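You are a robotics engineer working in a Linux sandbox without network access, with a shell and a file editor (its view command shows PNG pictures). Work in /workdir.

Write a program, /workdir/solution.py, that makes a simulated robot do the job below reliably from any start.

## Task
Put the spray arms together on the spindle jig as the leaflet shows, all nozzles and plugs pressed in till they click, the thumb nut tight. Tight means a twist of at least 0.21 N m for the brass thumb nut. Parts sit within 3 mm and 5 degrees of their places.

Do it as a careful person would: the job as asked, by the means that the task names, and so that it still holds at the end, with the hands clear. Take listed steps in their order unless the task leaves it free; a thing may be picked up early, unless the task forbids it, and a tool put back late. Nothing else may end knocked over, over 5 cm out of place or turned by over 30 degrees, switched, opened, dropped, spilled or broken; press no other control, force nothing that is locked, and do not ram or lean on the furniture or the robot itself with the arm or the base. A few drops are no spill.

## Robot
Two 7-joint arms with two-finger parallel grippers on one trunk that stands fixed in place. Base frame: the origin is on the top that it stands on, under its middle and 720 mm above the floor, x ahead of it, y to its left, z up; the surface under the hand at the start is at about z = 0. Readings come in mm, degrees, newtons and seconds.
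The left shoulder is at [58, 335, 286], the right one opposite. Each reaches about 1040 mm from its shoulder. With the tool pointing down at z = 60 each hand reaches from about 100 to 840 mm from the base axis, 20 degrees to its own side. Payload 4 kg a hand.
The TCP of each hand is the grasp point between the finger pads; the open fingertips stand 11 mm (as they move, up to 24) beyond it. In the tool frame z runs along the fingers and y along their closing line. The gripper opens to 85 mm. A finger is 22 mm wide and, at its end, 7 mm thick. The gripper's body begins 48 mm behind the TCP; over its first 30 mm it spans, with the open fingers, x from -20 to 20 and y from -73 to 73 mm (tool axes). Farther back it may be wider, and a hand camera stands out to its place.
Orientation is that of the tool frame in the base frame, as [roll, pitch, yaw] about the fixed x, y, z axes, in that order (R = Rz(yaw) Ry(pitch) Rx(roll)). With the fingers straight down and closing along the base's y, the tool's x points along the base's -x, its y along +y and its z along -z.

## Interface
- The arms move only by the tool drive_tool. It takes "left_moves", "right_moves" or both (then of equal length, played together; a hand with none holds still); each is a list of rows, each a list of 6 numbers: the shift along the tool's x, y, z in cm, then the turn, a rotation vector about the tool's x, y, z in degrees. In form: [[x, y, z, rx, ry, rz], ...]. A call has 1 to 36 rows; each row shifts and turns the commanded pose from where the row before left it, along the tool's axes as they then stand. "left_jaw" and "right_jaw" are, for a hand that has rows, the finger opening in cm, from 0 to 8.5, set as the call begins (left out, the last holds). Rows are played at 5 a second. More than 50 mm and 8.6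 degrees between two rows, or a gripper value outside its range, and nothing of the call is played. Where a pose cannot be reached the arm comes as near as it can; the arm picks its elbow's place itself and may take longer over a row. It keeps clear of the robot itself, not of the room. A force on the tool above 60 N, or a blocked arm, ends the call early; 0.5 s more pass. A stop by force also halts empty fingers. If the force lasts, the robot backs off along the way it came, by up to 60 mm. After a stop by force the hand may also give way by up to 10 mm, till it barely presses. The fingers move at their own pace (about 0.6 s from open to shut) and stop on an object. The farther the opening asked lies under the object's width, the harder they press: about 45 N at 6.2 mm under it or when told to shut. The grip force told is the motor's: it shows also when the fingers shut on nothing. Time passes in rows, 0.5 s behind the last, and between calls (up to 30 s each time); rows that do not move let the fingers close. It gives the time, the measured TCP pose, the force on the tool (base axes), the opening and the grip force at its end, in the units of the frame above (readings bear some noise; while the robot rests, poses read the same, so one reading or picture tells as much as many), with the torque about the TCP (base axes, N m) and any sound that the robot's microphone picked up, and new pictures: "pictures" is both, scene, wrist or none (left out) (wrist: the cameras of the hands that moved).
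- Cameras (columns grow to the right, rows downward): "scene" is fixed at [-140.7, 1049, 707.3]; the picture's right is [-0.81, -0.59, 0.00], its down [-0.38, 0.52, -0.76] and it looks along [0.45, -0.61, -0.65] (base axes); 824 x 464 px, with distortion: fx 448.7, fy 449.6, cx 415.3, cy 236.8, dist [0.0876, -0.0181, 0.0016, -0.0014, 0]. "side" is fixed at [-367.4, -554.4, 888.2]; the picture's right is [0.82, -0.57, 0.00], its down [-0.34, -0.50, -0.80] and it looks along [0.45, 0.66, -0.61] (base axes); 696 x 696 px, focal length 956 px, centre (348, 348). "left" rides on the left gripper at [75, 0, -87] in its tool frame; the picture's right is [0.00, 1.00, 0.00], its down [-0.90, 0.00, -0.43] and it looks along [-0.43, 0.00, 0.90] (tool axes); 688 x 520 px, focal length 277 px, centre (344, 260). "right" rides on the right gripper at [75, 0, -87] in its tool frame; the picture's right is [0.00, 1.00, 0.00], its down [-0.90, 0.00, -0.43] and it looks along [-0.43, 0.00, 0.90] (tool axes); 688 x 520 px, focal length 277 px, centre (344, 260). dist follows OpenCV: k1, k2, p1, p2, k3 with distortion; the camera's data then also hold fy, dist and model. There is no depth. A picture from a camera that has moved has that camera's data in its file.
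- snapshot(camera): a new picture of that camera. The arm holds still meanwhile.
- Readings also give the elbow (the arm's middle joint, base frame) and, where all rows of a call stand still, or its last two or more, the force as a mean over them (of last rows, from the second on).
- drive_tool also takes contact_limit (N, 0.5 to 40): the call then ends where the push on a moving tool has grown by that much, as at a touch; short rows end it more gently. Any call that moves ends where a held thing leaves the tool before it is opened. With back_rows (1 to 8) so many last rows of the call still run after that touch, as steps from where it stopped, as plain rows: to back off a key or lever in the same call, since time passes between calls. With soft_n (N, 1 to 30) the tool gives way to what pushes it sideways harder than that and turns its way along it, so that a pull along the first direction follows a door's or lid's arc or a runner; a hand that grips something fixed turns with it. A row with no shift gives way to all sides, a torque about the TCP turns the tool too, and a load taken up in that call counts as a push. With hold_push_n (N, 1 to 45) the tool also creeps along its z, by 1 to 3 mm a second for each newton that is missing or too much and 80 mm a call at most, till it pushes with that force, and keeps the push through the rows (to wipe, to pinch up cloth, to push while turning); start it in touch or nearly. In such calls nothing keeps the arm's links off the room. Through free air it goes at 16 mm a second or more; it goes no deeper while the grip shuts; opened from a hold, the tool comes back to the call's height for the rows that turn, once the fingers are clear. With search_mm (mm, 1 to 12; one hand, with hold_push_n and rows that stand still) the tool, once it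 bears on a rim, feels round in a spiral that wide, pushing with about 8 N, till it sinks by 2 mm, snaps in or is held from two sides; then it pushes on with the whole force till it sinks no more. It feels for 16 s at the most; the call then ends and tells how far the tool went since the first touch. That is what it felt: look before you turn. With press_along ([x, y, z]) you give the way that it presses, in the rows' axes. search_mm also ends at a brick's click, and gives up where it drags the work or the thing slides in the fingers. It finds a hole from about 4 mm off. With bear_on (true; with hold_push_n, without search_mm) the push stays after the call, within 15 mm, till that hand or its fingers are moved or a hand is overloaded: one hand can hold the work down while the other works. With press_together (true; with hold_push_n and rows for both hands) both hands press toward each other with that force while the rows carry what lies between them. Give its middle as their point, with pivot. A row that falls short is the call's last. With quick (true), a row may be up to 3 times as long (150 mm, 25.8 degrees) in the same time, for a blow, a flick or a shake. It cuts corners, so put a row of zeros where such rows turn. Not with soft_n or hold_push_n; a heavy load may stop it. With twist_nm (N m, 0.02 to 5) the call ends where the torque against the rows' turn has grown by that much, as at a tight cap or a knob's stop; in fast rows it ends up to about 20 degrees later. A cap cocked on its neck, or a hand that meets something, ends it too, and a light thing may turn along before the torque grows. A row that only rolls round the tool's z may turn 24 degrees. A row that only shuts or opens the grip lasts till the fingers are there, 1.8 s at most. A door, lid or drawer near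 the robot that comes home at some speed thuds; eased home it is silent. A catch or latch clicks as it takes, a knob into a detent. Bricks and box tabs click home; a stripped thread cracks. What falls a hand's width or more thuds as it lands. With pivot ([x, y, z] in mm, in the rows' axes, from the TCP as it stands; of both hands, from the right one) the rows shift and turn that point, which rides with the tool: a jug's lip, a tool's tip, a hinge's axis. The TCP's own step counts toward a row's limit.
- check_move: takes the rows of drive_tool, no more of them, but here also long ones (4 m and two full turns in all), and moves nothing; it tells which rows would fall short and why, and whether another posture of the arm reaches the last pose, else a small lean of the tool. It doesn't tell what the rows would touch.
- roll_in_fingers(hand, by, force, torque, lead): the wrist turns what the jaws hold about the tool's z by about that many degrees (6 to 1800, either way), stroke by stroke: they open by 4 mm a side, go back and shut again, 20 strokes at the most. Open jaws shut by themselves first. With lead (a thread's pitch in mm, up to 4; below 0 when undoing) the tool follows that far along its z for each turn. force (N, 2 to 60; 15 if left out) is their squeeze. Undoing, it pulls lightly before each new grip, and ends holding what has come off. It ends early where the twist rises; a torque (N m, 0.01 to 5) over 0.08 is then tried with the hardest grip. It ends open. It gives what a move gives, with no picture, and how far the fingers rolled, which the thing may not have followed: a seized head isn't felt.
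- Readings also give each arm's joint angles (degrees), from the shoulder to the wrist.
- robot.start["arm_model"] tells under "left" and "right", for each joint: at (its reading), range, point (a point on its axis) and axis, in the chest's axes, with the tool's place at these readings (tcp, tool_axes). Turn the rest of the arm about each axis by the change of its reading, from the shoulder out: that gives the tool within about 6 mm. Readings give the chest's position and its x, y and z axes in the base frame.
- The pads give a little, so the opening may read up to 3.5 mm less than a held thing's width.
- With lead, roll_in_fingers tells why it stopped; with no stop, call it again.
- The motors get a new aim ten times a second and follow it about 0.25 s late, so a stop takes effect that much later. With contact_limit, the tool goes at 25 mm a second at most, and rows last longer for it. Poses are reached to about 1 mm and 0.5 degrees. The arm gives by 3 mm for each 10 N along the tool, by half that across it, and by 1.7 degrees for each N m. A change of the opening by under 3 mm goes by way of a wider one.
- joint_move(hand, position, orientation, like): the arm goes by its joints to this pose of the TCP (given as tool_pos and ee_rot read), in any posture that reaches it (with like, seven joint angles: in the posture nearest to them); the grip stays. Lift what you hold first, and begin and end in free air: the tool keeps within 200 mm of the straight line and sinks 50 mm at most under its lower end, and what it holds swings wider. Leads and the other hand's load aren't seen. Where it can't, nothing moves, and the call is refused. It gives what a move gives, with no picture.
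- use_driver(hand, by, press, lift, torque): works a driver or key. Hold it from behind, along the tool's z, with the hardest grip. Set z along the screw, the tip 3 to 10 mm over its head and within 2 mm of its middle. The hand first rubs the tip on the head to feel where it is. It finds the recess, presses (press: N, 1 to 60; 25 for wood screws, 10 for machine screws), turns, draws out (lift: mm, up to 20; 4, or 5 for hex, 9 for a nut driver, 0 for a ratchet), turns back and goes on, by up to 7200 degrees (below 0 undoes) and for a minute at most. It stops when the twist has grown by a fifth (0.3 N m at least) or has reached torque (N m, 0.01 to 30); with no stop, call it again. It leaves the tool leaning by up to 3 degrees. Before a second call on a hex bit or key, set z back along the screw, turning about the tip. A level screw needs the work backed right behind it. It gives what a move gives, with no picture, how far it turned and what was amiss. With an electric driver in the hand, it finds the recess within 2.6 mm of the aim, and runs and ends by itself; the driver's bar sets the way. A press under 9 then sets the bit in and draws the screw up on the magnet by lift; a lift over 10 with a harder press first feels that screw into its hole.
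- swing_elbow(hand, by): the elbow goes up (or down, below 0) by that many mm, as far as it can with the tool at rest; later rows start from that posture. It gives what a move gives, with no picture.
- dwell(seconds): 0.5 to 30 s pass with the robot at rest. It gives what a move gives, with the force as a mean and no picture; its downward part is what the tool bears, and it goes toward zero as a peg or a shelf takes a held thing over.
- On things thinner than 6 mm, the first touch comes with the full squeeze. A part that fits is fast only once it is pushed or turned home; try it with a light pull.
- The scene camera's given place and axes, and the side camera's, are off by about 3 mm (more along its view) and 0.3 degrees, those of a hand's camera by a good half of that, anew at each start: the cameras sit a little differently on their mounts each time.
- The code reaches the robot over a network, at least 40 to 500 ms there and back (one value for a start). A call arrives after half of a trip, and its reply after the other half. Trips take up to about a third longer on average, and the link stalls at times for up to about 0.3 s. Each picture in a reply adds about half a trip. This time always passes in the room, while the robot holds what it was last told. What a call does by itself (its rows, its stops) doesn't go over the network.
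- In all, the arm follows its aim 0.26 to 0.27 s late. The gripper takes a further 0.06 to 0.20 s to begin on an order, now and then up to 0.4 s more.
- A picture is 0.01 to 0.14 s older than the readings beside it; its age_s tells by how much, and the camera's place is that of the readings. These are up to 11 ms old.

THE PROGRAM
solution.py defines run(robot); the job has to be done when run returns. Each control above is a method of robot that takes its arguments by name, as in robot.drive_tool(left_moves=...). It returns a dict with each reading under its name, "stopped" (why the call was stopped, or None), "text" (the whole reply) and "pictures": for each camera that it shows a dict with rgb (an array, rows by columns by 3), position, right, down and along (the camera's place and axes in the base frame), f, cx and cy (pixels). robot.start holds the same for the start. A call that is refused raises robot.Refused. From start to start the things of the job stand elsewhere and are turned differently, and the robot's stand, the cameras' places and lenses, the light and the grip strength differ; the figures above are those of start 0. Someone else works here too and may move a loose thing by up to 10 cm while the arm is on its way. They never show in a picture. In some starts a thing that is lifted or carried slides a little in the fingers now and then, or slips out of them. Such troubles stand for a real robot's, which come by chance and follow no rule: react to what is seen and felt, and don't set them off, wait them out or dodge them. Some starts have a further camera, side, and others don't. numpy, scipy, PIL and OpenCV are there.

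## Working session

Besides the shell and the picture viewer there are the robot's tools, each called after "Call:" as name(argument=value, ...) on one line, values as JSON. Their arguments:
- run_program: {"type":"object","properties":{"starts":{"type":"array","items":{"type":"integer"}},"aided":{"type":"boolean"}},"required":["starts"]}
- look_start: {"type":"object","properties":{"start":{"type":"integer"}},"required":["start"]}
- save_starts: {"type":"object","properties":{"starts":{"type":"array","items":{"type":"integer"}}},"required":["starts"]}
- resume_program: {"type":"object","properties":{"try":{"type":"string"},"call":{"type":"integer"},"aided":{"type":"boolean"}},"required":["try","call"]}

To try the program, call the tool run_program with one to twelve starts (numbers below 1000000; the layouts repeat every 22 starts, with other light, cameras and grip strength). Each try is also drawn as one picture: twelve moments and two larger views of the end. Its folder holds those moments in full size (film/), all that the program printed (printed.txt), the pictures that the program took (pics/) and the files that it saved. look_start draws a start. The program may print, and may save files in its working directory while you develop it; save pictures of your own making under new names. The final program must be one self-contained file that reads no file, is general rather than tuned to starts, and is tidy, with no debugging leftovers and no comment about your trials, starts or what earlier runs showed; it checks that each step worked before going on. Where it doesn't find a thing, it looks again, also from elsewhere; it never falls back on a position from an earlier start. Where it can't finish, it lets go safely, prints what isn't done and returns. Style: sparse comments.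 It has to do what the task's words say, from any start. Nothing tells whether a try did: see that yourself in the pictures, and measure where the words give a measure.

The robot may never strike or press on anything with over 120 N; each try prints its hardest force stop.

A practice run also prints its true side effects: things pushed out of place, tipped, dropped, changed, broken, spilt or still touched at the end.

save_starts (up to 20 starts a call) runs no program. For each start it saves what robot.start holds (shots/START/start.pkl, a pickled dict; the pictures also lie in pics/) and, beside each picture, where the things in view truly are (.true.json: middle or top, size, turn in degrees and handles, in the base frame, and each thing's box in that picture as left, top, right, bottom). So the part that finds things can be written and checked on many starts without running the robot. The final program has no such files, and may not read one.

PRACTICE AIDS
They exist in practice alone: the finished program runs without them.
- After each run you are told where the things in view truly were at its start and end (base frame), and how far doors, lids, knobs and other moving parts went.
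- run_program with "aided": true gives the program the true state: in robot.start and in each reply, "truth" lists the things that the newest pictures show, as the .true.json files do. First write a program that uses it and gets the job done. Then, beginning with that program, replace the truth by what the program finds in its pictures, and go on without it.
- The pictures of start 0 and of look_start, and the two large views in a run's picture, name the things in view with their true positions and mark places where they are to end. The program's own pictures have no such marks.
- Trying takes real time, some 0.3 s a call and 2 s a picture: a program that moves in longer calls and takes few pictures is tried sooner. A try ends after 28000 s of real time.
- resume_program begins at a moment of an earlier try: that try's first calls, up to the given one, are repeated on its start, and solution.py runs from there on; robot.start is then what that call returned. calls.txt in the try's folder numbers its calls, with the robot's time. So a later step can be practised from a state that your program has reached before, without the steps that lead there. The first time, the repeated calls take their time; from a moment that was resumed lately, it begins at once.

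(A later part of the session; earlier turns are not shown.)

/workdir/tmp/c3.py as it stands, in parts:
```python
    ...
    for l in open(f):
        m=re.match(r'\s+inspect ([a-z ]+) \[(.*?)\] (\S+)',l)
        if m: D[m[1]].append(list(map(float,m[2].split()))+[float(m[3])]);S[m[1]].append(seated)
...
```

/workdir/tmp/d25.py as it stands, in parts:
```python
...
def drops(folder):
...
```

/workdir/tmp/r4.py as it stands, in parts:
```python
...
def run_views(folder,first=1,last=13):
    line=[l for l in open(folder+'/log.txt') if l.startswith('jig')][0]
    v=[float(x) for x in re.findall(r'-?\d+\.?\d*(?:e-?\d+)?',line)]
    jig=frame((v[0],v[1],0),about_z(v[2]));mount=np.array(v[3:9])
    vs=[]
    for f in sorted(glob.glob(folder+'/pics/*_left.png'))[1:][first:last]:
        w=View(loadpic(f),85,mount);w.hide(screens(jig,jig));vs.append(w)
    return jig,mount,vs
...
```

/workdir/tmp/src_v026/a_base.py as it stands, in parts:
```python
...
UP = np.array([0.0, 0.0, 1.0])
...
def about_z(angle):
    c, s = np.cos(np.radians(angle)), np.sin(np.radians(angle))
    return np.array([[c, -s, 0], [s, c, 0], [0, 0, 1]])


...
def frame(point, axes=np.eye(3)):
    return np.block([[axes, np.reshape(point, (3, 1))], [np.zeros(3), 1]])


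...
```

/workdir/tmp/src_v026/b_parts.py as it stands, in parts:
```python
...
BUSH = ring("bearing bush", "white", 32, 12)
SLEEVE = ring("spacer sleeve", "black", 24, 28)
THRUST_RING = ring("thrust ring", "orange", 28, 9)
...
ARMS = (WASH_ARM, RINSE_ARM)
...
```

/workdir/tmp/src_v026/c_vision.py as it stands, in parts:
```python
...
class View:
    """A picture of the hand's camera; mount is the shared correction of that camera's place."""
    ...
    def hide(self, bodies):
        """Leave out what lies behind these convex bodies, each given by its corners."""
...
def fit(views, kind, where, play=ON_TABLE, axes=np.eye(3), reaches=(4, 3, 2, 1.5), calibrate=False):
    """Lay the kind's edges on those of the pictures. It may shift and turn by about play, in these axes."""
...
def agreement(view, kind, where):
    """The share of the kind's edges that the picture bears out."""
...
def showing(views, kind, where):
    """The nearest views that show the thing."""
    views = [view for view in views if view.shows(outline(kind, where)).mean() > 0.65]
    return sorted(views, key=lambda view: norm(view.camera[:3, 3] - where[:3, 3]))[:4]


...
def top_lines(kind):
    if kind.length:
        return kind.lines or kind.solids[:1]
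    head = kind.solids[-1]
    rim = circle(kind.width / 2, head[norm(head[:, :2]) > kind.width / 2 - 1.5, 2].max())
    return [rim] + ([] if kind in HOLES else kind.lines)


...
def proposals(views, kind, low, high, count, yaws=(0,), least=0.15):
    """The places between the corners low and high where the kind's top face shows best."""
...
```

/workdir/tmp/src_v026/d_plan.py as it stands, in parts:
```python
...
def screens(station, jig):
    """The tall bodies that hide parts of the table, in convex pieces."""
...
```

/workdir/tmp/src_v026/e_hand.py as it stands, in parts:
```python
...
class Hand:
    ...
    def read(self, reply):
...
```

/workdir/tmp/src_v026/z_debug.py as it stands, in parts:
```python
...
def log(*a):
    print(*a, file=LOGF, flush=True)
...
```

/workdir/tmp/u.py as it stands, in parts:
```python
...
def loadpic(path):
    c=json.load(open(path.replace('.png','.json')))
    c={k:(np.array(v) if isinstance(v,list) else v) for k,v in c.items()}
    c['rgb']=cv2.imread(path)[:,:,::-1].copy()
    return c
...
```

```bash
cd /workdir
f(){ grep -v '^  look\|^found [^b]\|beside\|elbow\|inspect\|seated\|TRUTH' runs/026_start$1/log.txt; }; f 5 | grep -v '^  [0-9]' | grep -B3 -A3 'TROUBLE the bearing bush was not' | cut -c1-150 | head -24; echo; f 5 | grep -B10 -A3 'TROUBLE the rinse arm could' | cut -c1-170; echo ==8;  f 8 | grep -B14 -A1 'TROUBLE the wash arm slipped' | tail -17 | cut -c1-170
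```

```text
plan bearing bush [573.9  627.92  -0.  ] room 7.0 [567.33 630.64  26.35 -22.5   40.    -0.  ] stance 1 
   confirm bearing bush [0. 0.] [0. 0.]
found bearing bush [551.6 697.9  -0. ] 0.69 1
TROUBLE the bearing bush was not where it had been seen
plan bearing bush [551.64 697.9   -0.  ] room 7.0 [544.93 700.24  26.35 -19.26  40.    -0.  ] stance 1 
   confirm bearing bush [-0.27  0.85] [0.66 0.67]
   confirm bearing bush [-0.13  0.12] [0 0]
found bearing bush [552.1 698.4  -0. ] 0.67 1
TROUBLE the bearing bush was not where it had been seen
plan bearing bush [552.13 698.42  -0.  ] room 5.4 [554.15 695.07  27.1  121.1   30.     0.  ] stance 1 
   confirm bearing bush [ 0.34 -0.47] [0.64 0.64]
   confirm bearing bush [ 0.26 -0.24] [0.63 0.63]

  721.2 drive moves=8 -> [341.9 269.1 172.1  30.2  -0.    0. ] F [ 0.1 -1.1  0.4] gap 33.0 J3 -23  
plan rinse arm [353.19  73.68  -0.  ] room 7.0 [399.17  72.27  26.97  -1.77   0.    -0.  ] stance 1 
  724.9 drive moves=6 t_jaw=3.3 -> [402.2  76.7  70.8  -1.9  -0.1  -0.2] F [ 1.1  0.7 -1. ] gap 33.0 J3 -25  
   confirm rinse arm [-0.25 -0.2 ] [0.84 0.84]
  727.6 drive moves=3 -> [398.5  72.   48.3  -1.4   0.1   0.2] F [0.5 1.  0.1] gap 33.0 J3 -22  
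   confirm rinse arm [-0.25 -0.09] [0.83 0.83]
  729.9 drive moves=4 limit=4 -> [397.2  71.   30.9  -1.4   0.1   0.2] F [-0.5  0.3 -0.3] gap 33.0 J3 -21  
  731.1 drive moves=2 limit=4 -> [399.7  71.2  29.5  -1.9  -0.3  -0.1] F [ 0.2  0.3 -0.1] gap 33.0 J3 -22  
  732.4 drive moves=2 t_jaw=3.3 -> [399.5  71.2  29.5  -1.9  -0.3  -0.1] F [0.1 0.1 0.2] gap 33.0 J3 -22  
  733.8 drive moves=2 -> [397.6  69.1  71.6  -1.5   0.1  -0. ] F [-0.1  0.1  0.8] gap 33.0 J3 -25  
TROUBLE the rinse arm could not be gripped
  736.5 drive moves=8 t_jaw=8.5 -> [437.3 365.8 212.2  45.  -25.   -0.2] F [-0.2  0.5  1. ] gap 84.8 J3 -22  
  740.2 drive moves=9 t_jaw=8.5 -> [331.  206.  206.8  74.8  37.1   0.1] F [ 0.7  0.9 -0.4] gap 84.8 J3 -3  
  743.2 drive moves=8 t_jaw=8.5 -> [363.2 250.8 219.5 135.1  25.2   0.1] F [0.  0.4 0.1] gap 84.8 J3 10  
==8
--
  194.9 drive moves=5 t_jaw=8.5 -> [295.7 225.9 236.6  89.8  36.9   0. ] F [ 0.1 -0.4  1.1] gap 85.3 J3 -13  
  197.9 drive moves=10 t_jaw=8.5 -> [319.8 313.4 217.2 165.4  24.9  -0. ] F [0.2 0.2 0.5] gap 85.3 J3 7  
  201.4 drive moves=12 t_jaw=8.5 -> [ 312.8  382.6  207.2 -105.3   37.1    0.2] F [0.2 0.8 0.6] gap 85.3 J3 31  
jig again [-0.09 -0.04] [0. 0.] [0.76 0.77 0.77]
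plan wash arm [427.75 434.94  27.15] room 6.3 [425.91 481.96  36.05  96.45 -11.31   0.  ] stance -1 relay
  208.5 drive moves=22 t_jaw=4.75 -> [425.4 481.7  79.1  96.3 -11.5   0.3] F [ 1.4 -0.9  0.2] gap 47.2 J3 -16  
   confirm wash arm [ 0.85 -0.83] [0.85 0.85]
  209.9 drive moves=3 -> [425.7 482.6  58.4  96.5 -11.2   0. ] F [-0.5 -0.2 -1.3] gap 47.2 J3 -15  
   confirm wash arm [0.05 0.15] [0.75 0.75]
  211.7 drive moves=4 limit=4 -> [427.1 480.1  42.9  97.  -11.2  -0.1] F [-0.9 -1.7  0.6] gap 47.2 J3 -15  
  213.0 drive moves=3 limit=4 -> [426.4 480.5  35.4  96.5 -11.2  -0.1] F [ 0.3  0.9 -0.7] gap 47.2 J3 -15  
  214.2 drive moves=2 t_jaw=2.45 -> [427.4 481.9  38.6  96.9 -11.2  -0.3] F [-0.6  0.1  6.8] gap 37.6 J3 -15  
   held [0.06 1.13 2.51]
  215.6 drive moves=4 -> [427.  481.5  57.1  96.4 -11.3   0. ] F [0.  0.6 0.2] gap 24.2 J3 -16 stopped in row 4 (left hand): the held thing left the tool 
TROUBLE the wash arm slipped out of the fingers
  216.8 drive moves=2 t_jaw=4.55 -> [427.  481.5  57.1  96.4 -11.3   0. ] F [ 0.  -0.7 -0.5] gap 45.2 J3 -16  
```

```bash
cd /workdir; f(){ grep -v '^  look\|^found [^w]\|beside\|elbow\|inspect\|seated' runs/026_start$1/log.txt; }; f 1 | awk '/put wash arm.*156/{f=1} f' | head -42 | cut -c1-170
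```

```text
put wash arm [361.09 497.56 156.  ] room 7.0 [357.3  504.82 164.42 117.6  -50.     0.  ]
  128.7 drive moves=10 -> [355.5 501.6 200.5 133.8 -24.1   0.3] F [ 0.8  0.4 -2.6] gap 44.1 J3 -34  
FORCED DROP wash arm 0.87 [355.5 501.6 200.5 133.8 -24.1   0.3]
  129.9 drive moves=3 t_jaw=4.8 -> [358.1 505.3 210.3 121.4 -43.6  -0.8] F [ 0.3 -0.4  0.3] gap 47.5 J3 -38  
  131.1 drive moves=2 t_jaw=3.2 -> [357.7 505.3 210.1 121.5 -43.6  -0.7] F [ 0.6 -0.4  0.4] gap 31.8 J3 -38  
TROUBLE the wash arm slipped out of the fingers
  132.5 drive moves=2 t_jaw=5.3 -> [357.7 505.3 210.1 121.5 -43.6  -0.7] F [ 0.4 -0.1  0.1] gap 53.3 J3 -38  
  134.1 drive moves=5 -> [340.7 531.  254.7 121.5 -43.5  -0.8] F [ 0.  -0.6  0.2] gap 53.3 J3 -38  
  135.8 drive moves=5 t_jaw=8.5 -> [343.9 400.6 215.1  89.7 -25.    0.3] F [-0.5  0.6  0.8] gap 85.2 J3 -45  
  137.0 swing by=30.622977589987613 -> [344.2 400.5 215.5  89.8 -25.1   0.3] F [-0.4 -0.1  0. ] gap 85.2 J3 -34  
   TRUTH wash arm [([475.0, 415.0, 14.0], 166)]
  139.8 drive moves=7 t_jaw=8.5 -> [352.4 241.6 217.4 105.2  24.9  -0.2] F [ 1.1 -0.4  0.5] gap 85.2 J3 -13  
  142.3 drive moves=8 t_jaw=8.5 -> [373.1 262.6 216.6 164.8  25.    0. ] F [ 0.2 -0.7 -0.4] gap 85.2 J3 0  
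jig again [-0.11  0.06] [0. 0.] [0.74 0.75 0.75]
  146.0 drive moves=7 t_jaw=8.5 -> [ 389.5  524.6  332.  -149.6   12.3    0.2] F [-0.5  0.5 -0.6] gap 85.2 J3 18  
  148.4 drive moves=8 t_jaw=8.5 -> [357.4 595.9 281.4 -89.9  25.   -0.3] F [ 0.5  0.5 -0.1] gap 85.2 J3 31  
   forget spacer sleeve [452.91 569.67  14.  ]
found wash arm [476.8 415.1  22.8] 0.68 -1
plan wash arm [476.82 415.06  22.79] room 3.4 [474.82 416.1   32.08 -80.26  21.02  -0.  ] stance -1 relay
  164.9 drive moves=7 t_jaw=5.5 -> [475.7 416.9  76.3 -80.4  20.8   0.2] F [ 0.3 -0.2 -0.2] gap 55.2 J3 24  
   confirm wash arm [ 0.42 -0.03] [0.83 0.83]
  166.2 drive moves=3 -> [475.2 415.6  54.4 -80.4  20.8   0.1] F [-0.7 -0.4 -0.6] gap 55.2 J3 23  
   confirm wash arm [ 0.12 -0.14] [0.77 0.77]
  167.8 drive moves=4 limit=4 -> [475.6 416.   37.8 -80.3  21.3  -0.1] F [ 0.2 -0.1  0.5] gap 55.2 J3 22  
  169.6 drive moves=2 limit=4 -> [474.9 415.3  32.6 -80.3  21.3  -0. ] F [-0.3  0.  -0.5] gap 55.2 J3 21  
  171.0 drive moves=2 t_jaw=3.2 -> [475.7 415.6  34.8 -79.8  21.    0.2] F [ 1.  -0.8  4.1] gap 46.2 J3 21  
   held [ 1.32 -0.32  2.4 ]
  172.4 drive moves=4 -> [474.8 415.9  74.3 -80.4  21.    0.1] F [-0.5  0.7 -2.1] gap 44.7 J3 24  
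put wash arm [465.41 649.49  18.  ] room 7.0 [ 465.61  650.24   29.84 -105.     20.      0.  ]
  175.0 drive moves=6 -> [ 467.   650.1   74.9 -105.2   20.3   -0.2] F [ 0.3 -0.2 -2.3] gap 44.7 J3 25  
   TRUTH wash arm [([467.0, 650.0, 53.0], 174)]
   load wash arm [1.05 0.96 1.53] perp 1.7 4.0 [0.05 0.44] ('TRUE', [1.1, 0.1, 0.7], 174)
  178.2 drive moves=8 limit=3 -> [ 465.1  650.6   35.2 -105.    19.8    0. ] F [ 0.1  0.1 -2.7] gap 44.7 J3 24  
  179.9 drive moves=15 limit=2 -> [ 465.   650.4   33.3 -105.    19.8    0. ] F [-0.3  0.3 -1.4] gap 44.7 J3 24 stopped in row 6 (left hand): touch 
  181.1 drive moves=2 t_jaw=5.3 -> [ 465.   650.4   33.3 -105.    19.8    0. ] F [0.3 0.8 0.1] gap 53.2 J3 24  
  182.5 drive moves=4 -> [ 464.7  651.1   77.8 -105.    19.8    0. ] F [ 0.3  0.5 -0.5] gap 53.2 J3 24  
plan wash arm [465.41 649.49  18.  ] room 7.0 [464.   644.23  27.21  75.    32.     0.  ] stance -1 relay
  189.8 drive moves=24 t_jaw=5.5 -> [464.5 643.2  72.1  74.9  31.9   0.2] F [-0.5  0.2 -0.5] gap 55.2 J3 23  
   TRUTH wash arm [([465.0, 651.0, 9.0], 180)]
   confirm wash arm [-0.29  1.12] [0.71 0.71]
  191.4 drive moves=3 -> [463.  646.3  49.2  74.4  31.8  -0.4] F [ 0.5  0.7 -1.2] gap 55.2 J3 32  
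   confirm wash arm [-0.35 -0.19] [0.59 0.59]
```

```bash
cd /workdir; cat tmp/vt.py; cat tmp/r4.py | head -40; cat tmp/t8.py | head -50; ls runs
```

```text
import sys,glob,json,time,pickle
exec(''.join(open(f'/workdir/src/{n}.py').read() for n in ('a_base','b_parts','c_vision','d_plan','e_hand','f_bench','g_job')))
LOG=[]
def log(*a): LOG.append(a)
class NoHand: load=None; side='left'
from u import loadpic,grid,save,zoom
np.set_printoptions(precision=2,suppress=True,linewidth=200)
def truth(s):
    T={}
    for f in glob.glob(f'/workdir/shots/{s%22}/pics/*.true.json'):
        for t in json.load(open(f))['things']: T[(t['name'],)+tuple(t['centre'])]=t
    return list(T.values())
def draw(view,items,S=1):
    im=np.ascontiguousarray(cv2.resize(np.uint8(np.clip(view.image,0,255)),None,fx=S,fy=S,interpolation=cv2.INTER_CUBIC))
    for kind,where in items:
        p,_=contours(view,kind,where)
        for x,y in (view.pixels(p)+.5)*S-.5: cv2.circle(im,(int(x*16),int(y*16)),8,(255,0,255),-1,cv2.LINE_AA,4)
    return im
def survey(s,run='017'):
    jig,mount=pickle.load(open(f'/workdir/runs/{run}_start{s}/jig.pkl','rb'))
    vs=[]
    for f in sorted(glob.glob(f'/workdir/runs/{run}_start{s}/pics/*_left.png'))[-12:]:
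        v=View(loadpic(f),85,mount)
        v.hide(screens(jig,jig))
        vs.append(v)
    return jig,vs
STARTS=(30,32,34,35,36,37,38,39,40,41,42,43)
from vt import *
import re
L={s%22:v for s,v in pickle.load(open('layouts.pkl','rb')).items()}
def run_views(folder,first=1,last=13):
    line=[l for l in open(folder+'/log.txt') if l.startswith('jig')][0]
    v=[float(x) for x in re.findall(r'-?\d+\.?\d*(?:e-?\d+)?',line)]
    jig=frame((v[0],v[1],0),about_z(v[2]));mount=np.array(v[3:9])
    vs=[]
    for f in sorted(glob.glob(folder+'/pics/*_left.png'))[1:][first:last]:
        w=View(loadpic(f),85,mount);w.hide(screens(jig,jig));vs.append(w)
    return jig,mount,vs
if __name__=='__main__':
  for s in (0,1,2,3,4,5,6,7,9,11):
    jig,mount,vs=run_views(f'/workdir/runs/020_start{s}')
    b=Bench(NoHand());b.jig=jig;LOG.clear();t0=time.time()
    b.recognise(vs,*placed(jig,TABLE_CORNERS)[:,:2])
    print(s,round(time.time()-t0),'missing',[k.name for k in b.missing()],flush=True)
    L[s]=(jig,[(x.kind.name,x.kind.length,x.where) for x in b.loose])
  pickle.dump(L,open('layouts22.pkl','wb'))
from p1 import *
from d25 import ARMS as DROPS, views as dviews
import vt
ARMS=(WASH_ARM,RINSE_ARM)
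for d in DROPS[int(sys.argv[1])::2]:
    kind=WASH_ARM if 'wash' in d['name'] else RINSE_ARM
    s=int(re.search(r'start(\d+)',d['folder'])[1]) if (re:=__import__('re')) else 0
    jig,ts=L[s];j,b=job(d['jig'],[Thing(K[n,l],w) for n,l,w in ts])
    for k in STEPS[:STEPS.index(kind)]:
        for _ in range(SET[k]): b.mounted.append(Thing(k,j.seats(k)[0]))
        b.loose=[x for x in b.loose if x.kind is not k]
    b.loose=[x for x in b.loose if x.kind is not kind]
    b.missing=lambda: [kind] if all(t.kind is not kind for t in b.loose) else []
    t0=time.time();c=d['at'][:2];b.recognise(dviews(d),c-210,c+210)
    t=[x for x in b.loose if x.kind is kind]
    print(d['folder'][-7:],d['name'],d['truth'],round(time.time()-t0),end=' ')
    if not t: print('NOT FOUND',[(h.middle) for h in b.hints][:1]);continue
    t=t[0];print(t.middle.round(),t.stance,t.askew,LOG[-1][3] if LOG else '',end=' | ')
    j.hand.pose=np.r_[c,250,heading(c-SHOULDER['left'][:2])+180,0,0]
    for rep in range(5):
        LOG.clear();t0=time.time()
        try: thing,load,pose,places=j.plan([t])
        except ValueError as e: print('NO ROOM');break
        note=''
        if find_path('left',j.hand.pose,backed(pose,HOVER),hand_balls(load.width+OPENING),b.blocks()) is None: note+=' NOPATH1'
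        j.hand.pose=backed(pose,HOVER);b.loose.remove(thing)
        r2,p2,seat=j.easiest(load,places or j.seats(kind));lift=lift_over(kind,seat)
        if find_path('left',j.hand.pose,raised(p2,lift),np.r_[hand_balls(load.width),thing_balls(load)],b.blocks()) is None: note+=' NOPATH2'
        j.hand.pose=backed(p2,max(lift,35))
        t=Thing(kind,seat);print(f'r{LOG[-1][4]} z{pose[2]:.0f} t{pose[4]:.0f}>{p2[4]:.0f} {t.middle.round()} s{t.stance} {time.time()-t0:.0f}s{note}',end='; ')
        if not places: print('done',flush=True);break
        b.loose.append(t)
003_start0
004_start0
005_start0
006_start0
007_start0
007_start1
007_start11
007_start12
007_start2
007_start21
007_start3
007_start4
007_start5
007_start6
007_start7
007_start9
008_start0
009_start0
010_start0
011_start0
012_start0
013_start0
014_start7
015_start0
016_start0
017_start30
017_start32
017_start34
017_start35
017_start36
017_start37
017_start38
017_start39
017_start40
017_start41
017_start42
017_start43
018_start30
018_start34
018_start35
019_start34
020_start0
020_start1
020_start11
020_start2
020_start21
020_start3
020_start34
020_start4
020_start5
020_start6
020_start7
020_start9
021_start4
022_start0
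022_start10
022_start14
022_start15
022_start16
022_start17
022_start18
022_start19
022_start2
022_start20
022_start4
022_start7
023_start4
024_start4
025_start1
025_start12
025_start13
025_start16
025_start17
025_start21
025_start3
025_start4
025_start5
025_start7
025_start8
025_start9
026_start1
026_start12
026_start13
026_start16
026_start17
026_start21
026_start3
026_start4
026_start5
026_start7
026_start8
026_start9
027_start21
028_start21
```

```bash
cd /workdir/tmp; cat > f1.py <<'E'
from r4 import *
import os
def arm_where(folder,name):
    for l in open(folder+'/log.txt'):
        if l.startswith('found '+name): 
            return np.array([float(x) for x in re.findall(r'-?\d+\.?\d*',l)[:3]])
for folder in sorted(glob.glob('/workdir/runs/02[256]_start*'))[int(sys.argv[1])::2]:
    if not os.path.exists(folder+'/pics'): continue
    try: jig,mount,vs=run_views(folder,1,13)
    except Exception as e: continue
    out=[]
    for kind in ARMS:
        c=arm_where(folder,kind.name)
        if c is None: continue
        ws=proposals(vs,kind,c[:2]-10,c[:2]+10,1,range(0,180,3))
        near=showing(vs,kind,ws[0]);w=fit(near,kind,ws[0])
        holes=replace(kind,lines=kind.lines[2:]);hub=replace(kind,lines=kind.lines[1:2])
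        out.append(' '.join(f'{agreement(v,holes,w):.2f}/{agreement(v,hub,w):.1f}' for v in near))
    print(folder[-11:].replace('start',''),' | '.join(out),flush=True)
E
python f1.py 0 > f1_0.txt & python f1.py 1 > f1_1.txt; wait; cat f1_0.txt f1_1.txt | cut -d'|' -f1
```

```text
/022_0 0.90/0.9 0.92/1.0 0.97/1.0 0.92/1.0 
022_14 0.86/1.0 0.65/0.7 0.73/0.9 0.65/0.7 
022_16 0.85/1.0 0.69/0.8 0.70/0.8 0.94/1.0 
022_18 0.66/0.7 0.57/0.7 0.76/0.8 0.78/0.8 
/022_2 0.94/1.0 0.96/1.0 0.93/0.9 0.93/1.0 
/022_4 
/025_1 0.70/0.7 0.74/0.7 0.56/0.7 0.60/0.7 
025_13 0.82/0.8 0.67/0.8 0.64/0.8 0.64/0.8 
025_17 0.82/0.8 0.96/1.0 0.84/1.0 0.92/1.0 
/025_3 0.69/0.6 0.80/0.8 0.89/1.0 0.72/0.9 
/025_5 0.86/0.9 0.84/0.9 0.73/0.9 0.73/0.9 
/025_8 0.72/0.8 0.86/0.9 0.82/0.9 0.76/0.9 
/026_1 0.67/0.9 0.72/0.7 0.58/0.7 0.62/0.8 
026_13 0.80/0.8 0.70/0.8 0.66/0.8 0.65/0.8 
026_17 0.89/0.9 0.96/1.0 0.88/0.9 0.91/1.0 
/026_3 0.53/0.5 0.83/0.8 0.87/0.9 0.72/0.9 
/026_5 0.82/0.9 0.77/0.7 0.74/0.8 0.68/0.7 
/026_8 0.82/0.9 0.88/0.9 0.81/0.9 0.83/0.9 
022_10 0.85/0.9 0.74/0.9 0.75/0.9 0.91/0.9 
022_15 0.68/0.9 0.86/0.9 0.81/1.0 0.75/0.9 
022_17 0.91/0.9 
022_19 0.75/0.8 0.75/0.9 0.70/0.8 0.67/0.7 
022_20 0.60/0.9 0.73/0.9 0.62/0.7 0.83/0.9 
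/022_7 0.93/0.9 0.95/1.0 0.91/0.9 0.91/1.0 
025_12 0.65/0.9 0.75/0.8 0.63/0.7 0.58/0.8 
025_16 0.85/0.9 0.72/0.8 0.74/0.8 0.88/0.9 
025_21 0.91/0.9 0.97/1.0 0.96/1.0 0.96/1.0 
/025_4 0.75/0.9 0.81/0.8 0.77/0.5 0.65/0.7 
/025_7 0.84/0.9 0.94/0.9 0.93/0.9 0.90/0.9 
/025_9 0.88/0.9 0.83/0.9 0.94/1.0 0.54/0.5 
026_12 0.67/0.9 0.74/0.8 0.64/0.8 0.60/0.7 
026_16 0.82/0.9 0.68/0.8 0.72/0.9 0.84/0.8 
026_21 0.83/0.9 0.97/1.0 0.94/0.9 0.94/0.9 
/026_4 0.78/1.0 0.77/0.6 0.78/0.8 0.65/0.7 
/026_7 0.83/0.9 0.94/0.9 0.91/0.9 0.91/1.0 
/026_9 0.33/0.3 0.81/0.9 0.89/0.9 0.90/0.9 
```

```bash
cd /workdir; f(){ grep -v '^  look\|^found [^w]\|beside\|elbow\|inspect\|seated' runs/026_start$1/log.txt | sed 's/like=.*ation=.*->//'; }; f 1 | awk '/put wash arm.*156/{n++} n==2' | head -17 | cut -c1-170; echo; f 8 | awk '/put wash arm.*156/{n++} n==1' | head -17 | cut -c1-170;  echo; f 3 | awk '/put wash arm.*156/{n++} n==1' | head -22 | cut -c1-170
```

```text
put wash arm [457.05 652.83 156.  ] room 7.0 [448.66 656.18 161.67 158.24 -58.     0.  ]
  201.0 drive moves=16 -> [448.6 656.2 205.7 158.  -57.9   0. ] F [ 0.4  0.5 -2.6] gap 44.0 J3 -26  
   TRUTH wash arm [([465.0, 650.0, 199.0], 90)]
   load wash arm [-0.61  0.53  0.65] perp -0.1 0.2 [0.19 0.7 ] ('TRUE', [-1.1, -0.4, 0.1], 90)
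  203.3 drive moves=8 limit=3 -> [449.1 655.  168.1 158.3 -58.3  -0.1] F [ 0.1  0.3 -2.5] gap 44.0 J3 -26  
  205.7 drive moves=16 limit=2 -> [449.3 655.8 162.5 158.2 -58.3  -0.2] F [ 0.   0.1 -0.4] gap 44.0 J3 -26 stopped in row 9 (left hand): touch 
  207.3 drive moves=2 t_jaw=5.3 -> [449.3 655.8 162.6 158.3 -57.8  -0.1] F [-0.6  0.1 -0.1] gap 53.7 J3 -26  
  209.1 drive moves=5 -> [414.1 670.2 207.6 158.3 -57.7  -0.2] F [ 0.  -0.1  0.5] gap 53.7 J3 -24  
drag wash arm [465.41 649.49 156.  ] 0 None
  212.7 drive moves=8 t_jaw=8.5 -> [440.9 673.1 332.9 134.5  -0.3   0.1] F [ 1.  -0.1 -0.4] gap 85.1 J3 -11  
   TRUTH wash arm [([466.0, 649.0, 156.0], 90)]
  214.4 drive moves=4 t_jaw=8.5 -> [511.7 570.5 280.8 120.2  25.2   0.1] F [ 0.2 -0.6  0. ] gap 85.1 J3 -9  
   forget wash nozzle [399.52 708.92  12.  ]
found wash arm [508.1 807.7   7.5] 0.48 1
  226.1 drive moves=9 t_jaw=8.5 -> [292.7 697.  307.3 165.1 -25.3  -0.1] F [-0.7  0.4 -0.2] gap 85.1 J3 -5  
   TRUTH wash arm [([266.0, 679.0, 25.0], 76)]
  230.0 drive moves=13 t_jaw=8.5 -> [451.8 592.7 398.3  74.6  11.9   0.2] F [-1.2  0.1  1. ] gap 85.1 J3 -23  {'heard': 'thud, thud'}

put wash arm [409.26 587.29 156.  ] room 7.0 [403.61 595.3  160.88 125.19 -58.     0.  ]
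  295.2 drive moves=18 -> [406.3 596.6 205.1 125.4 -57.9   0.5] F [ 1.   0.  -2.5] gap 43.8 J3 -77  
  298.5 swing by=182.78430959801483 -> [406.6 595.9 205.8 125.4 -57.8   0.4] F [ 0.2  0.2 -1.5] gap 43.8 J3 -6  
   TRUTH wash arm [([417.0, 581.0, 201.0], 90)]
   load wash arm [-0.7   0.29  0.83] perp -0.1 0.1 [0.54 0.92] ('TRUE', [-0.2, 0.0, -0.6], 90)
  301.0 drive moves=8 limit=3 -> [402.  595.2 166.  125.6 -57.8   0.5] F [ 0.1  1.2 -2.4] gap 43.8 J3 -6  
  303.2 drive moves=15 limit=2 -> [402.4 595.2 160.6 125.4 -57.8   0.4] F [-1.1 -0.9  0.8] gap 43.8 J3 -6 stopped in row 8 (left hand): touch 
  304.5 drive moves=2 t_jaw=5.3 -> [402.4 595.2 160.6 125.4 -57.8   0.4] F [ 0.2  0.7 -0.5] gap 52.9 J3 -6  
  306.2 drive moves=5 -> [381.8 626.6 207.9 125.4 -57.7   0.3] F [ 0.   0.  -0.4] gap 52.9 J3 -6  
plan wash arm [409.26 587.29 156.  ] room 7.0 [424.63 565.49 163.66 -54.81 -50.    -0.  ] stance 0 relay
  318.0 drive moves=36 t_jaw=5.5 -> [513.1 367.7 375.5 109.    2.1 -12.4] F [ 0.7 -0.5  0.4] gap 54.5 J3 -15  
  325.9 drive moves=36 t_jaw=5.5 -> [463.8  79.2 395.9 152.8  -6.1 -15.7] F [-0.2 -0.3 -0.1] gap 54.5 J3 -15  
  333.7 drive moves=36 t_jaw=5.5 -> [489.1 448.3 248.9 -87.3 -40.1  -2.6] F [-0.3 -0.6 -0.3] gap 54.5 J3 18  
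  336.4 drive moves=10 t_jaw=5.5 -> [443.  538.8 207.1 -54.3 -49.8   0.3] F [-0.2 -0.3 -0.9] gap 54.5 J3 27  
   TRUTH wash arm [([346.0, 687.0, 35.0], 85)]
   confirm wash arm [-1.29 -1.22] [0.13 0.13]
  338.4 drive moves=5 t_jaw=8.5 -> [489.1 507.9 318.3 -45.  -12.    0.1] F [-0.1  0.3  0. ] gap 85.2 J3 22  

put wash arm [298.07 595.48 156.  ] room 7.0 [292.53 600.7  163.37 136.67 -50.     0.  ]
  229.8 drive moves=13 -> [292.8 601.9 208.4 136.7 -50.2   0. ] F [-0.1  0.5 -2.1] gap 44.1 J3 -46  
  232.7 joint  [293.4 601.8 208.7 136.7 -50.1   0. ] F [ 0.2 -0.3 -2.6] gap 44.1 J3 -1  
   TRUTH wash arm [([305.0, 590.0, 201.0], 90)]
   load wash arm [-0.61  0.32  1.54] perp 0.4 1.0 [0.17 0.64] ('TRUE', [-0.3, 0.6, 0.2], 90)
  235.3 drive moves=8 limit=3 -> [292.  600.4 169.  136.7 -50.1   0. ] F [-0.6  0.  -2.7] gap 44.1 J3 -1  
  237.3 drive moves=15 limit=2 -> [292.4 600.5 164.4 136.7 -50.1   0. ] F [ 0.2 -0.3  1. ] gap 44.1 J3 -1 stopped in row 7 (left hand): touch 
  238.6 drive moves=2 t_jaw=5.3 -> [292.4 600.4 164.3 136.7 -50.1   0. ] F [ 0.  -0.4 -0.5] gap 53.9 J3 -1  
  240.3 drive moves=5 -> [266.6 623.8 210.7 136.8 -50.    0. ] F [ 0.  -0.1 -0.4] gap 53.9 J3 0  
plan wash arm [298.07 595.48 156.  ] room 7.0 [317.47 577.17 163.66 -43.33 -50.     0.  ] stance 0 relay
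  250.1 drive moves=36 t_jaw=5.5 -> [ 177.6  793.   286.3 -102.8  -14.6   -0.6] F [ 0.7 -0.9 -0.1] gap 54.8 J3 25  
  257.6 drive moves=34 t_jaw=5.5 -> [342.2 552.7 208.3 -43.  -50.    0.2] F [-0.3  0.4  0.2] gap 54.8 J3 35  
  259.2 swing by=36.64772800797459 -> [342.9 552.8 209.  -43.  -50.    0.3] F [-0.5  0.8 -0.1] gap 54.8 J3 15  
   TRUTH wash arm [([306.0, 589.0, 156.0], 90)]
   confirm wash arm [ 1.02 -0.58] [0.74 0.74]
  260.8 drive moves=3 -> [331.  565.2 184.8 -43.  -50.    0.2] F [ 0.2 -0.2 -0.3] gap 54.8 J3 16  
   confirm wash arm [0.19 0.09] [0.78 0.78]
  262.8 drive moves=5 limit=4 -> [320.9 574.8 166.7 -43.7 -50.2  -0.5] F [ 0.1  1.  -0.1] gap 54.8 J3 16  
  263.9 drive moves=2 limit=4 -> [319.2 575.9 164.6 -43.7 -49.5   0.1] F [ 0.   0.  -0.2] gap 54.8 J3 16  
  265.4 drive moves=2 t_jaw=3.2 -> [319.4 575.8 164.8 -43.7 -49.5   0.1] F [ 1.7 -0.5 -0.1] gap 44.3 J3 16  
   held [ 0.08 -0.08  1.5 ]
  267.3 drive moves=5 -> [343.4 553.  208.8 -43.4 -50.    0.1] F [ 0.  -0.8 -1.3] gap 44.3 J3 16  
```

```bash
cd /workdir/tmp
cat d25.py; cat u.py | head -30
```

```text
from vt import *
import re,ast,os
def drops(folder):
    L=open(folder+'/log.txt').read().split('\n')
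    v=[float(x) for x in re.findall(r'-?\d+\.?\d*(?:e-?\d+)?',[l for l in L if l.startswith('jig')][0])]
    jig=frame((v[0],v[1],0),about_z(v[2]));mount=np.array(v[3:9])
    pics=sorted(glob.glob(folder+'/pics/*_left.png'),key=lambda f:int(os.path.basename(f).split('_')[0]))[1:]
    n=0;out=[];cur=None;gap=85
    for l in L:
        if m:=re.search(r'gap ([\d.]+) J3',l): gap=float(m[1])
        if l.startswith('FORCED DROP'):
            cur=dict(name=re.match(r'FORCED DROP ([a-z ]+) \d',l)[1],pics=[],truth=None,jig=jig,mount=mount,folder=folder,at=np.array([float(x) for x in l.split('[')[1][:-1].split()]));out.append(cur)
        elif l=='  look':
            if cur is not None and len(cur['pics'])<13: cur['pics'].append((pics[n],gap))
            n+=1
        elif l.startswith('   TRUTH') and cur and len(cur['pics'])<5: cur['truth']=ast.literal_eval(l[l.index('['):])
        elif l.startswith('plan'): cur=None
    return out
def views(d,sl=slice(1,4)):
    vs=[View(loadpic(f),g,d['mount']) for f,g in d['pics'][sl]]
    for w in vs: w.hide(screens(d['jig'],d['jig']))
    return vs
ARMS=[d for f in sorted(glob.glob('/workdir/runs/025_*')) for d in drops(f) if 'arm' in d['name']]
if __name__=='__main__':
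    ims=[]
    for d in ARMS:
        print(d['folder'][-7:],d['name'],d['truth'],len(d['pics']))
    for d in [ARMS[i] for i in (1,2,4,5,7,9,10,13)]:
        ims.append(np.hstack([cv2.resize(loadpic(f)['rgb'][:400,44:644],(400,267),interpolation=cv2.INTER_AREA) for f,g in d['pics'][1:3]]))
    cv2.imwrite('a.png',np.vstack([np.hstack(ims[i:i+2]) for i in (0,2,4,6)])[...,::-1])
import pickle,cv2,numpy as np,sys,json
def load(i): return pickle.load(open(f'/workdir/shots/{i}/start.pkl','rb'))
def loadpic(path):
    c=json.load(open(path.replace('.png','.json')))
    c={k:(np.array(v) if isinstance(v,list) else v) for k,v in c.items()}
    c['rgb']=cv2.imread(path)[:,:,::-1].copy()
    return c
def ray(c,u,v):
    if 'dist' in c:
        K=np.array([[c['f'],0,c['cx']],[0,c['fy'],c['cy']],[0,0,1]])
        x,y=cv2.undistortPoints(np.array([[[u,v]]],float),K,np.array(c['dist'])).ravel()
    else: x,y=(u-c['cx'])/c['f'],(v-c['cy'])/c['f']
    d=x*c['right']+y*c['down']+c['along']
    return c['position'],d/np.linalg.norm(d)
def onz(c,u,v,z):
    p,d=ray(c,u,v); return p+d*(z-p[2])/d[2]
def tri(obs):
    A=np.zeros((3,3));b=np.zeros(3)
    for c,u,v in obs:
        p,d=ray(c,u,v);M=np.eye(3)-np.outer(d,d);A+=M;b+=M@p
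    return np.linalg.solve(A,b)
def proj(c,P):
    P=np.asarray(P,float)-c['position']
    x,y,z=P@c['right'],P@c['down'],P@c['along']
    x=x/z;y=y/z
    if 'dist' in c:
        k1,k2,p1,p2,k3=c['dist'];r=x*x+y*y;s=1+k1*r+k2*r*r+k3*r**3
        x,y=x*s+2*p1*x*y+p2*(r+2*x*x),y*s+p1*(r+2*y*y)+2*p2*x*y
    return np.stack([c['cx']+c['f']*x,c['cy']+c.get('fy',c['f'])*y],-1)
def save(p,rgb,s=1):
```

```bash
cd /workdir/tmp; cat > d26.py <<'E'
from d25 import *
D26=[d for f in sorted(glob.glob('/workdir/runs/026_*')) for d in drops(f) if 'arm' in d['name']]
if __name__=='__main__':
    for i,d in enumerate(D26): print(i,d['folder'][-7:],d['name'],d['truth'],len(d['pics']))
    ims=[]
    for d in D26:
        if d['truth'] and 40<d['truth'][0][1]<100:
            ims.append(np.hstack([cv2.resize(loadpic(f)['rgb'][:400,44:644],(450,300),interpolation=cv2.INTER_AREA) for f,g in d['pics'][2:5]]))
    cv2.imwrite('a.png',np.vstack(ims)[...,::-1])
E
python d26.py
```

```text
0 _start1 wash arm [([475.0, 415.0, 14.0], 166)] 5
1 start12 wash arm [([279.0, 604.0, 9.0], 0)] 5
2 start12 rinse arm [([345.0, 370.0, 86.0], 0)] 3
3 start13 wash arm [([448.0, 382.0, 19.0], 10)] 5
4 start13 rinse arm [([362.0, 86.0, 8.0], 0)] 5
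5 start16 wash arm [([305.0, 535.0, 44.0], 90)] 13
6 start17 wash arm [([302.0, 466.0, 33.0], 90)] 13
7 start21 wash arm [([295.0, 320.0, 41.0], 0)] 3
8 start21 rinse arm [([305.0, 120.0, 8.0], 0)] 5
9 _start3 wash arm [([323.0, 402.0, 38.0], 159)] 6
10 _start3 rinse arm [([347.0, 371.0, 86.0], 0)] 3
11 _start4 wash arm [([353.0, 492.0, 9.0], 0)] 5
12 _start4 rinse arm [([388.0, 161.0, 55.0], 44)] 6
13 _start5 wash arm [([348.0, 410.0, 45.0], 16)] 6
14 _start5 rinse arm [([345.0, 270.0, 86.0], 0)] 3
15 _start7 wash arm [([363.0, 335.0, 42.0], 87)] 6
16 _start8 wash arm [([432.0, 435.0, 17.0], 156)] 5
17 _start9 wash arm [([367.0, 324.0, 20.0], 0)] 5
18 _start9 rinse arm [([313.0, 75.0, 8.0], 0)] 5
```

View /workdir/tmp/a.png

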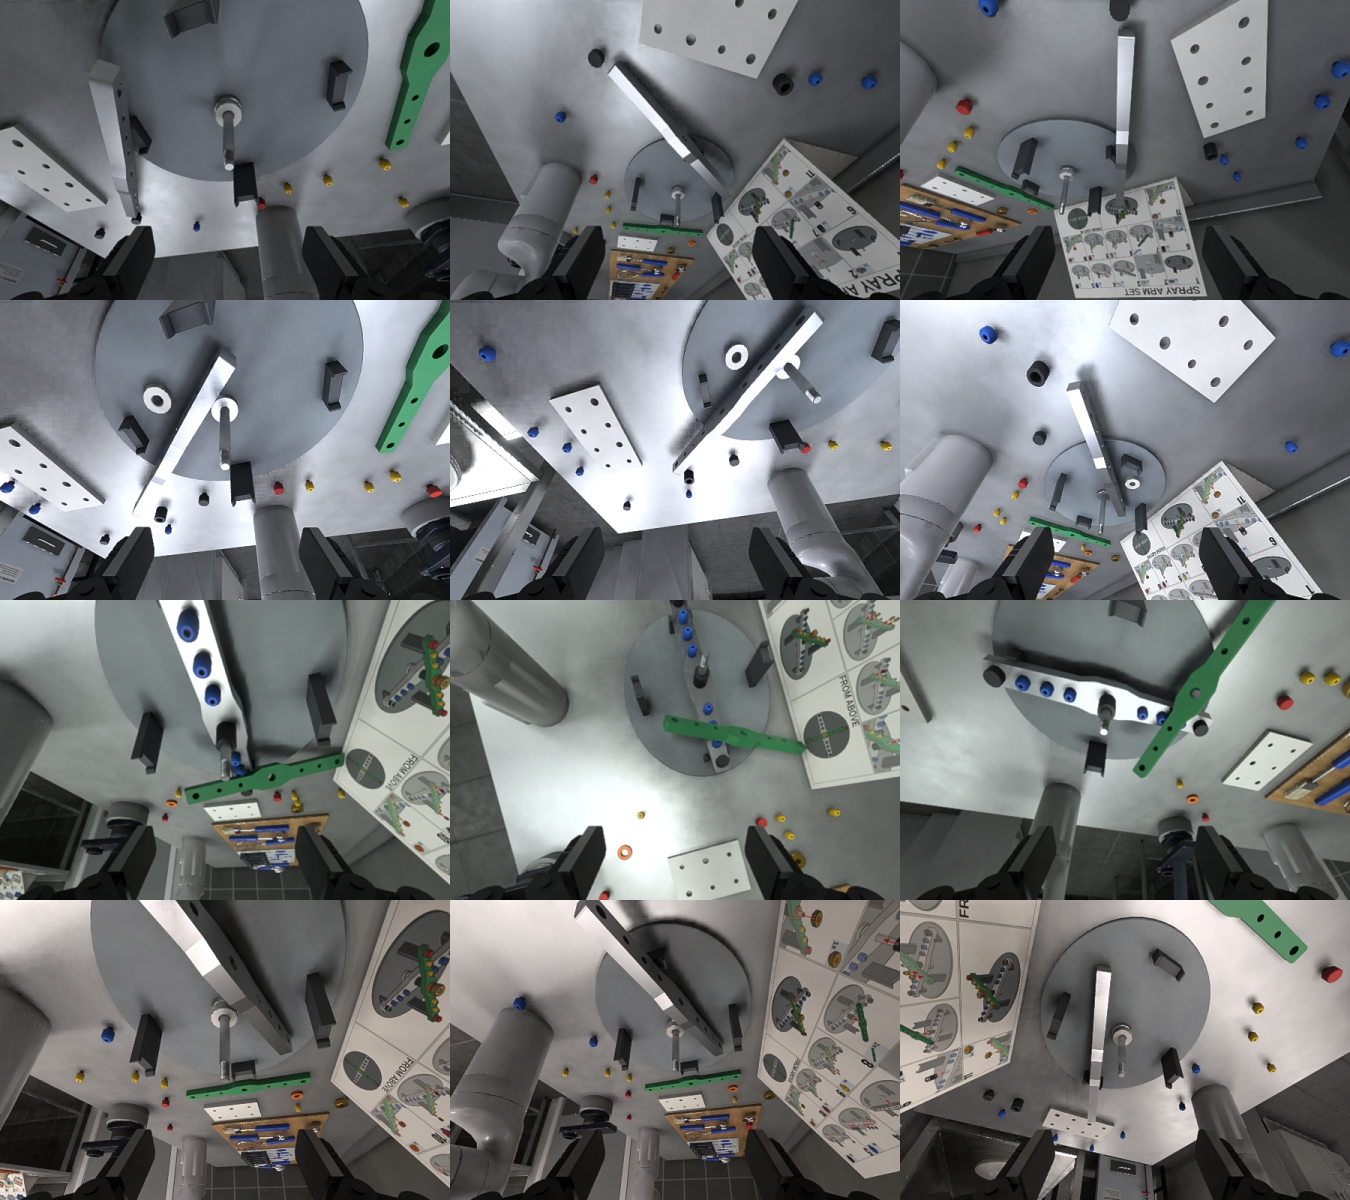

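```bash
cd /workdir; for s in 1 3 4 5 7 8 9 12 13 16 17 21; do awk -v s=$s '/^jig again/{f=1;next} f&&/inspect/{if ($0 !~ /arm/) printf "%s %s\n", s, $0; next} {f=0}' runs/026_start$s/log.txt; done | sed 's/  */ /g; s/inspect //' | awk '{k=$2" "$3; v=$NF; z=$(NF-1); sub(/\]/,"",z); if (z=="") z=$(NF-2); a[k]=a[k]" "$1":"v"@"z} END{for(k in a) print k, a[k]}' | cut -c1-900
```

```text
large end  3:0.65@6.17 3:0@7.62 4:0@5.43 4:0@5.05 21:0.72@7.8 21:0@-6.27
wash nozzle  4:0@4.51 4:0@4.23 4:0@5.56 4:0@5.38 4:0@4.38 13:0@5.11 13:0@4.15 13:0@7.89 13:0@0.73 13:0@3.35 13:0@5.24 13:0@4.43 13:0@6.68 13:0@5.89
spacer sleeve  4:0.16@1.77 13:0.62@-1.5 21:0.24@1.27
small end  9:0@3.03 13:0@3.82 13:0@0.04
rinse nozzle  3:0.37@5.29 3:0@3.44 3:0@7.36 3:0@5.41 3:0@3.87 3:0@4.49 3:0@-0.9 3:0@-1.56 3:0@3.87 3:0@4.41 3:0@-0.62 3:0@-1.95 3:0@4.23 3:0@-3.45 3:0@-2.82 3:0@2.93 3:0@3.43 3:0@4.63 3:0@-2.41 3:0@3.47 5:0@4.3 5:0@2.67 5:0@4.45 5:0@4.13 9:0@3.42 9:0@3.84 9:0@0.03 9:0@-0.77 12:0.36@4.34 12:0@4.41 12:0@4.8 12:0@-2.74 21:0@2.09 21:0@2.6 21:0@5.82 21:0@3.19 21:0@-1.18
bearing bush  1:0.54@-2.48 3:0.76@-1.61 4:0.7@-1.43 5:0.76@-1.1 7:0.77@-1.42 8:0.56@-1.93 9:0.85@-0.97 13:0.7@-1.32 16:0.78@-1.28 17:0.56@-1.69
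thumb nut  3:0@-1.72 13:0@-2.51
thrust ring  3:0@-0.82 9:0.71@1.29 13:0.74@0.3
```

```bash
cd /workdir/tmp; cat > s1.py <<'E'
from d25 import *
def events(folder):
    L=open(folder+'/log.txt').read().split('\n')
    v=[float(x) for x in re.findall(r'-?\d+\.?\d*(?:e-?\d+)?',[l for l in L if l.startswith('jig')][0])]
    jig=frame((v[0],v[1],0),about_z(v[2]));mount=np.array(v[3:9])
    pics=sorted(glob.glob(folder+'/pics/*_left.png'),key=lambda f:int(os.path.basename(f).split('_')[0]))[1:]
    seen=[];gap=85;stock=False
    for l in L:
        if m:=re.search(r'gap ([\d.]+) J3',l): gap=float(m[1])
        if l=='  look': seen.append((pics[len(seen)],gap));stock=False
        if l.startswith('jig again'): stock=True
        if l.startswith('   inspect'): yield re.match(r'   inspect ([a-z ]+) \[',l)[1],stock,seen[-3:] if stock else seen[-1:],jig,mount,l
if __name__=='__main__':
  Z={BUSH:20,SLEEVE:50,THRUST_RING:93}
  for kind,z in Z.items():
    out=[]
    for folder in sorted(glob.glob('/workdir/runs/026_*')):
        for name,stock,ps,jig,mount,l in events(folder):
            if name==kind.name and stock:
                vs=[View(loadpic(f),g,mount) for f,g in ps]
                for w in vs: w.hide(screens(jig,jig))
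                rim=replace(kind,solids=[],lines=top_lines(kind))
                where=fit(vs,kind,jig@frame(z*UP),[0.5,0.5,5,1e-3,1e-3,1],reaches=(5,3,2,1.5))
                print(kind.name[:7],folder[-2:],round(where[2,3]-z,1),np.array([agreement(v,kind,where) for v in vs]),np.array([agreement(v,rim,where) for v in vs]),np.array([agreement(v,replace(rim,lines=rim.lines[:1]),where) for v in vs]))
E
python s1.py
```

```text
bearing t1 -2.5 [0.59 0.53 0.51] [0.12 0.16 0.12] [0.06 0.11 0.08]
bearing 13 -1.3 [0.71 0.73 0.65] [0.63 0.77 0.89] [0.63 0.76 0.92]
bearing 16 -1.3 [0.76 0.83 0.75] [0.85 0.77 0.73] [0.85 0.77 0.76]
bearing 17 -1.7 [0.55 0.58 0.55] [0.1  0.2  0.15] [0.1  0.16 0.13]
bearing t3 -1.6 [0.73 0.78 0.75] [0.85 0.9  0.68] [0.88 0.9  0.66]
bearing t4 -1.4 [0.77 0.7  0.63] [0.56 0.72 0.92] [0.57 0.71 0.94]
bearing t5 -1.2 [0.8  0.71 0.78] [0.61 0.8  0.89] [0.6 0.8 0.9]
bearing t7 -1.4 [0.77 0.79 0.75] [0.71 0.76 0.79] [0.72 0.79 0.8 ]
bearing t8 -2.0 [0.53 0.56 0.59] [0.24 0.1  0.19] [0.24 0.08 0.17]
bearing t9 -0.9 [0.91 0.85 0.78] [0.85 0.82 0.68] [0.86 0.84 0.69]
spacer  13 1.5 [0.65 0.58 0.62] [0.42 0.43 0.3 ] [0.35 0.44 0.3 ]
spacer  21 1.4 [0.27 0.24 0.17] [0.22 0.23 0.22] [0.17 0.2  0.17]
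spacer  t4 1.3 [0.18 0.11 0.12] [0.2  0.22 0.17] [0.14 0.18 0.11]
thrust  13 0.4 [0.77 0.76 0.74] [0.68 0.57 0.5 ] [0.74 0.62 0.54]
thrust  t3 -2.1 [0.17 0.15 0.19] [0.18 0.25 0.26] [0.11 0.18 0.24]
thrust  t9 1.3 [0.72 0.67 0.75] [0.56 0.54 0.64] [0.57 0.58 0.74]
```

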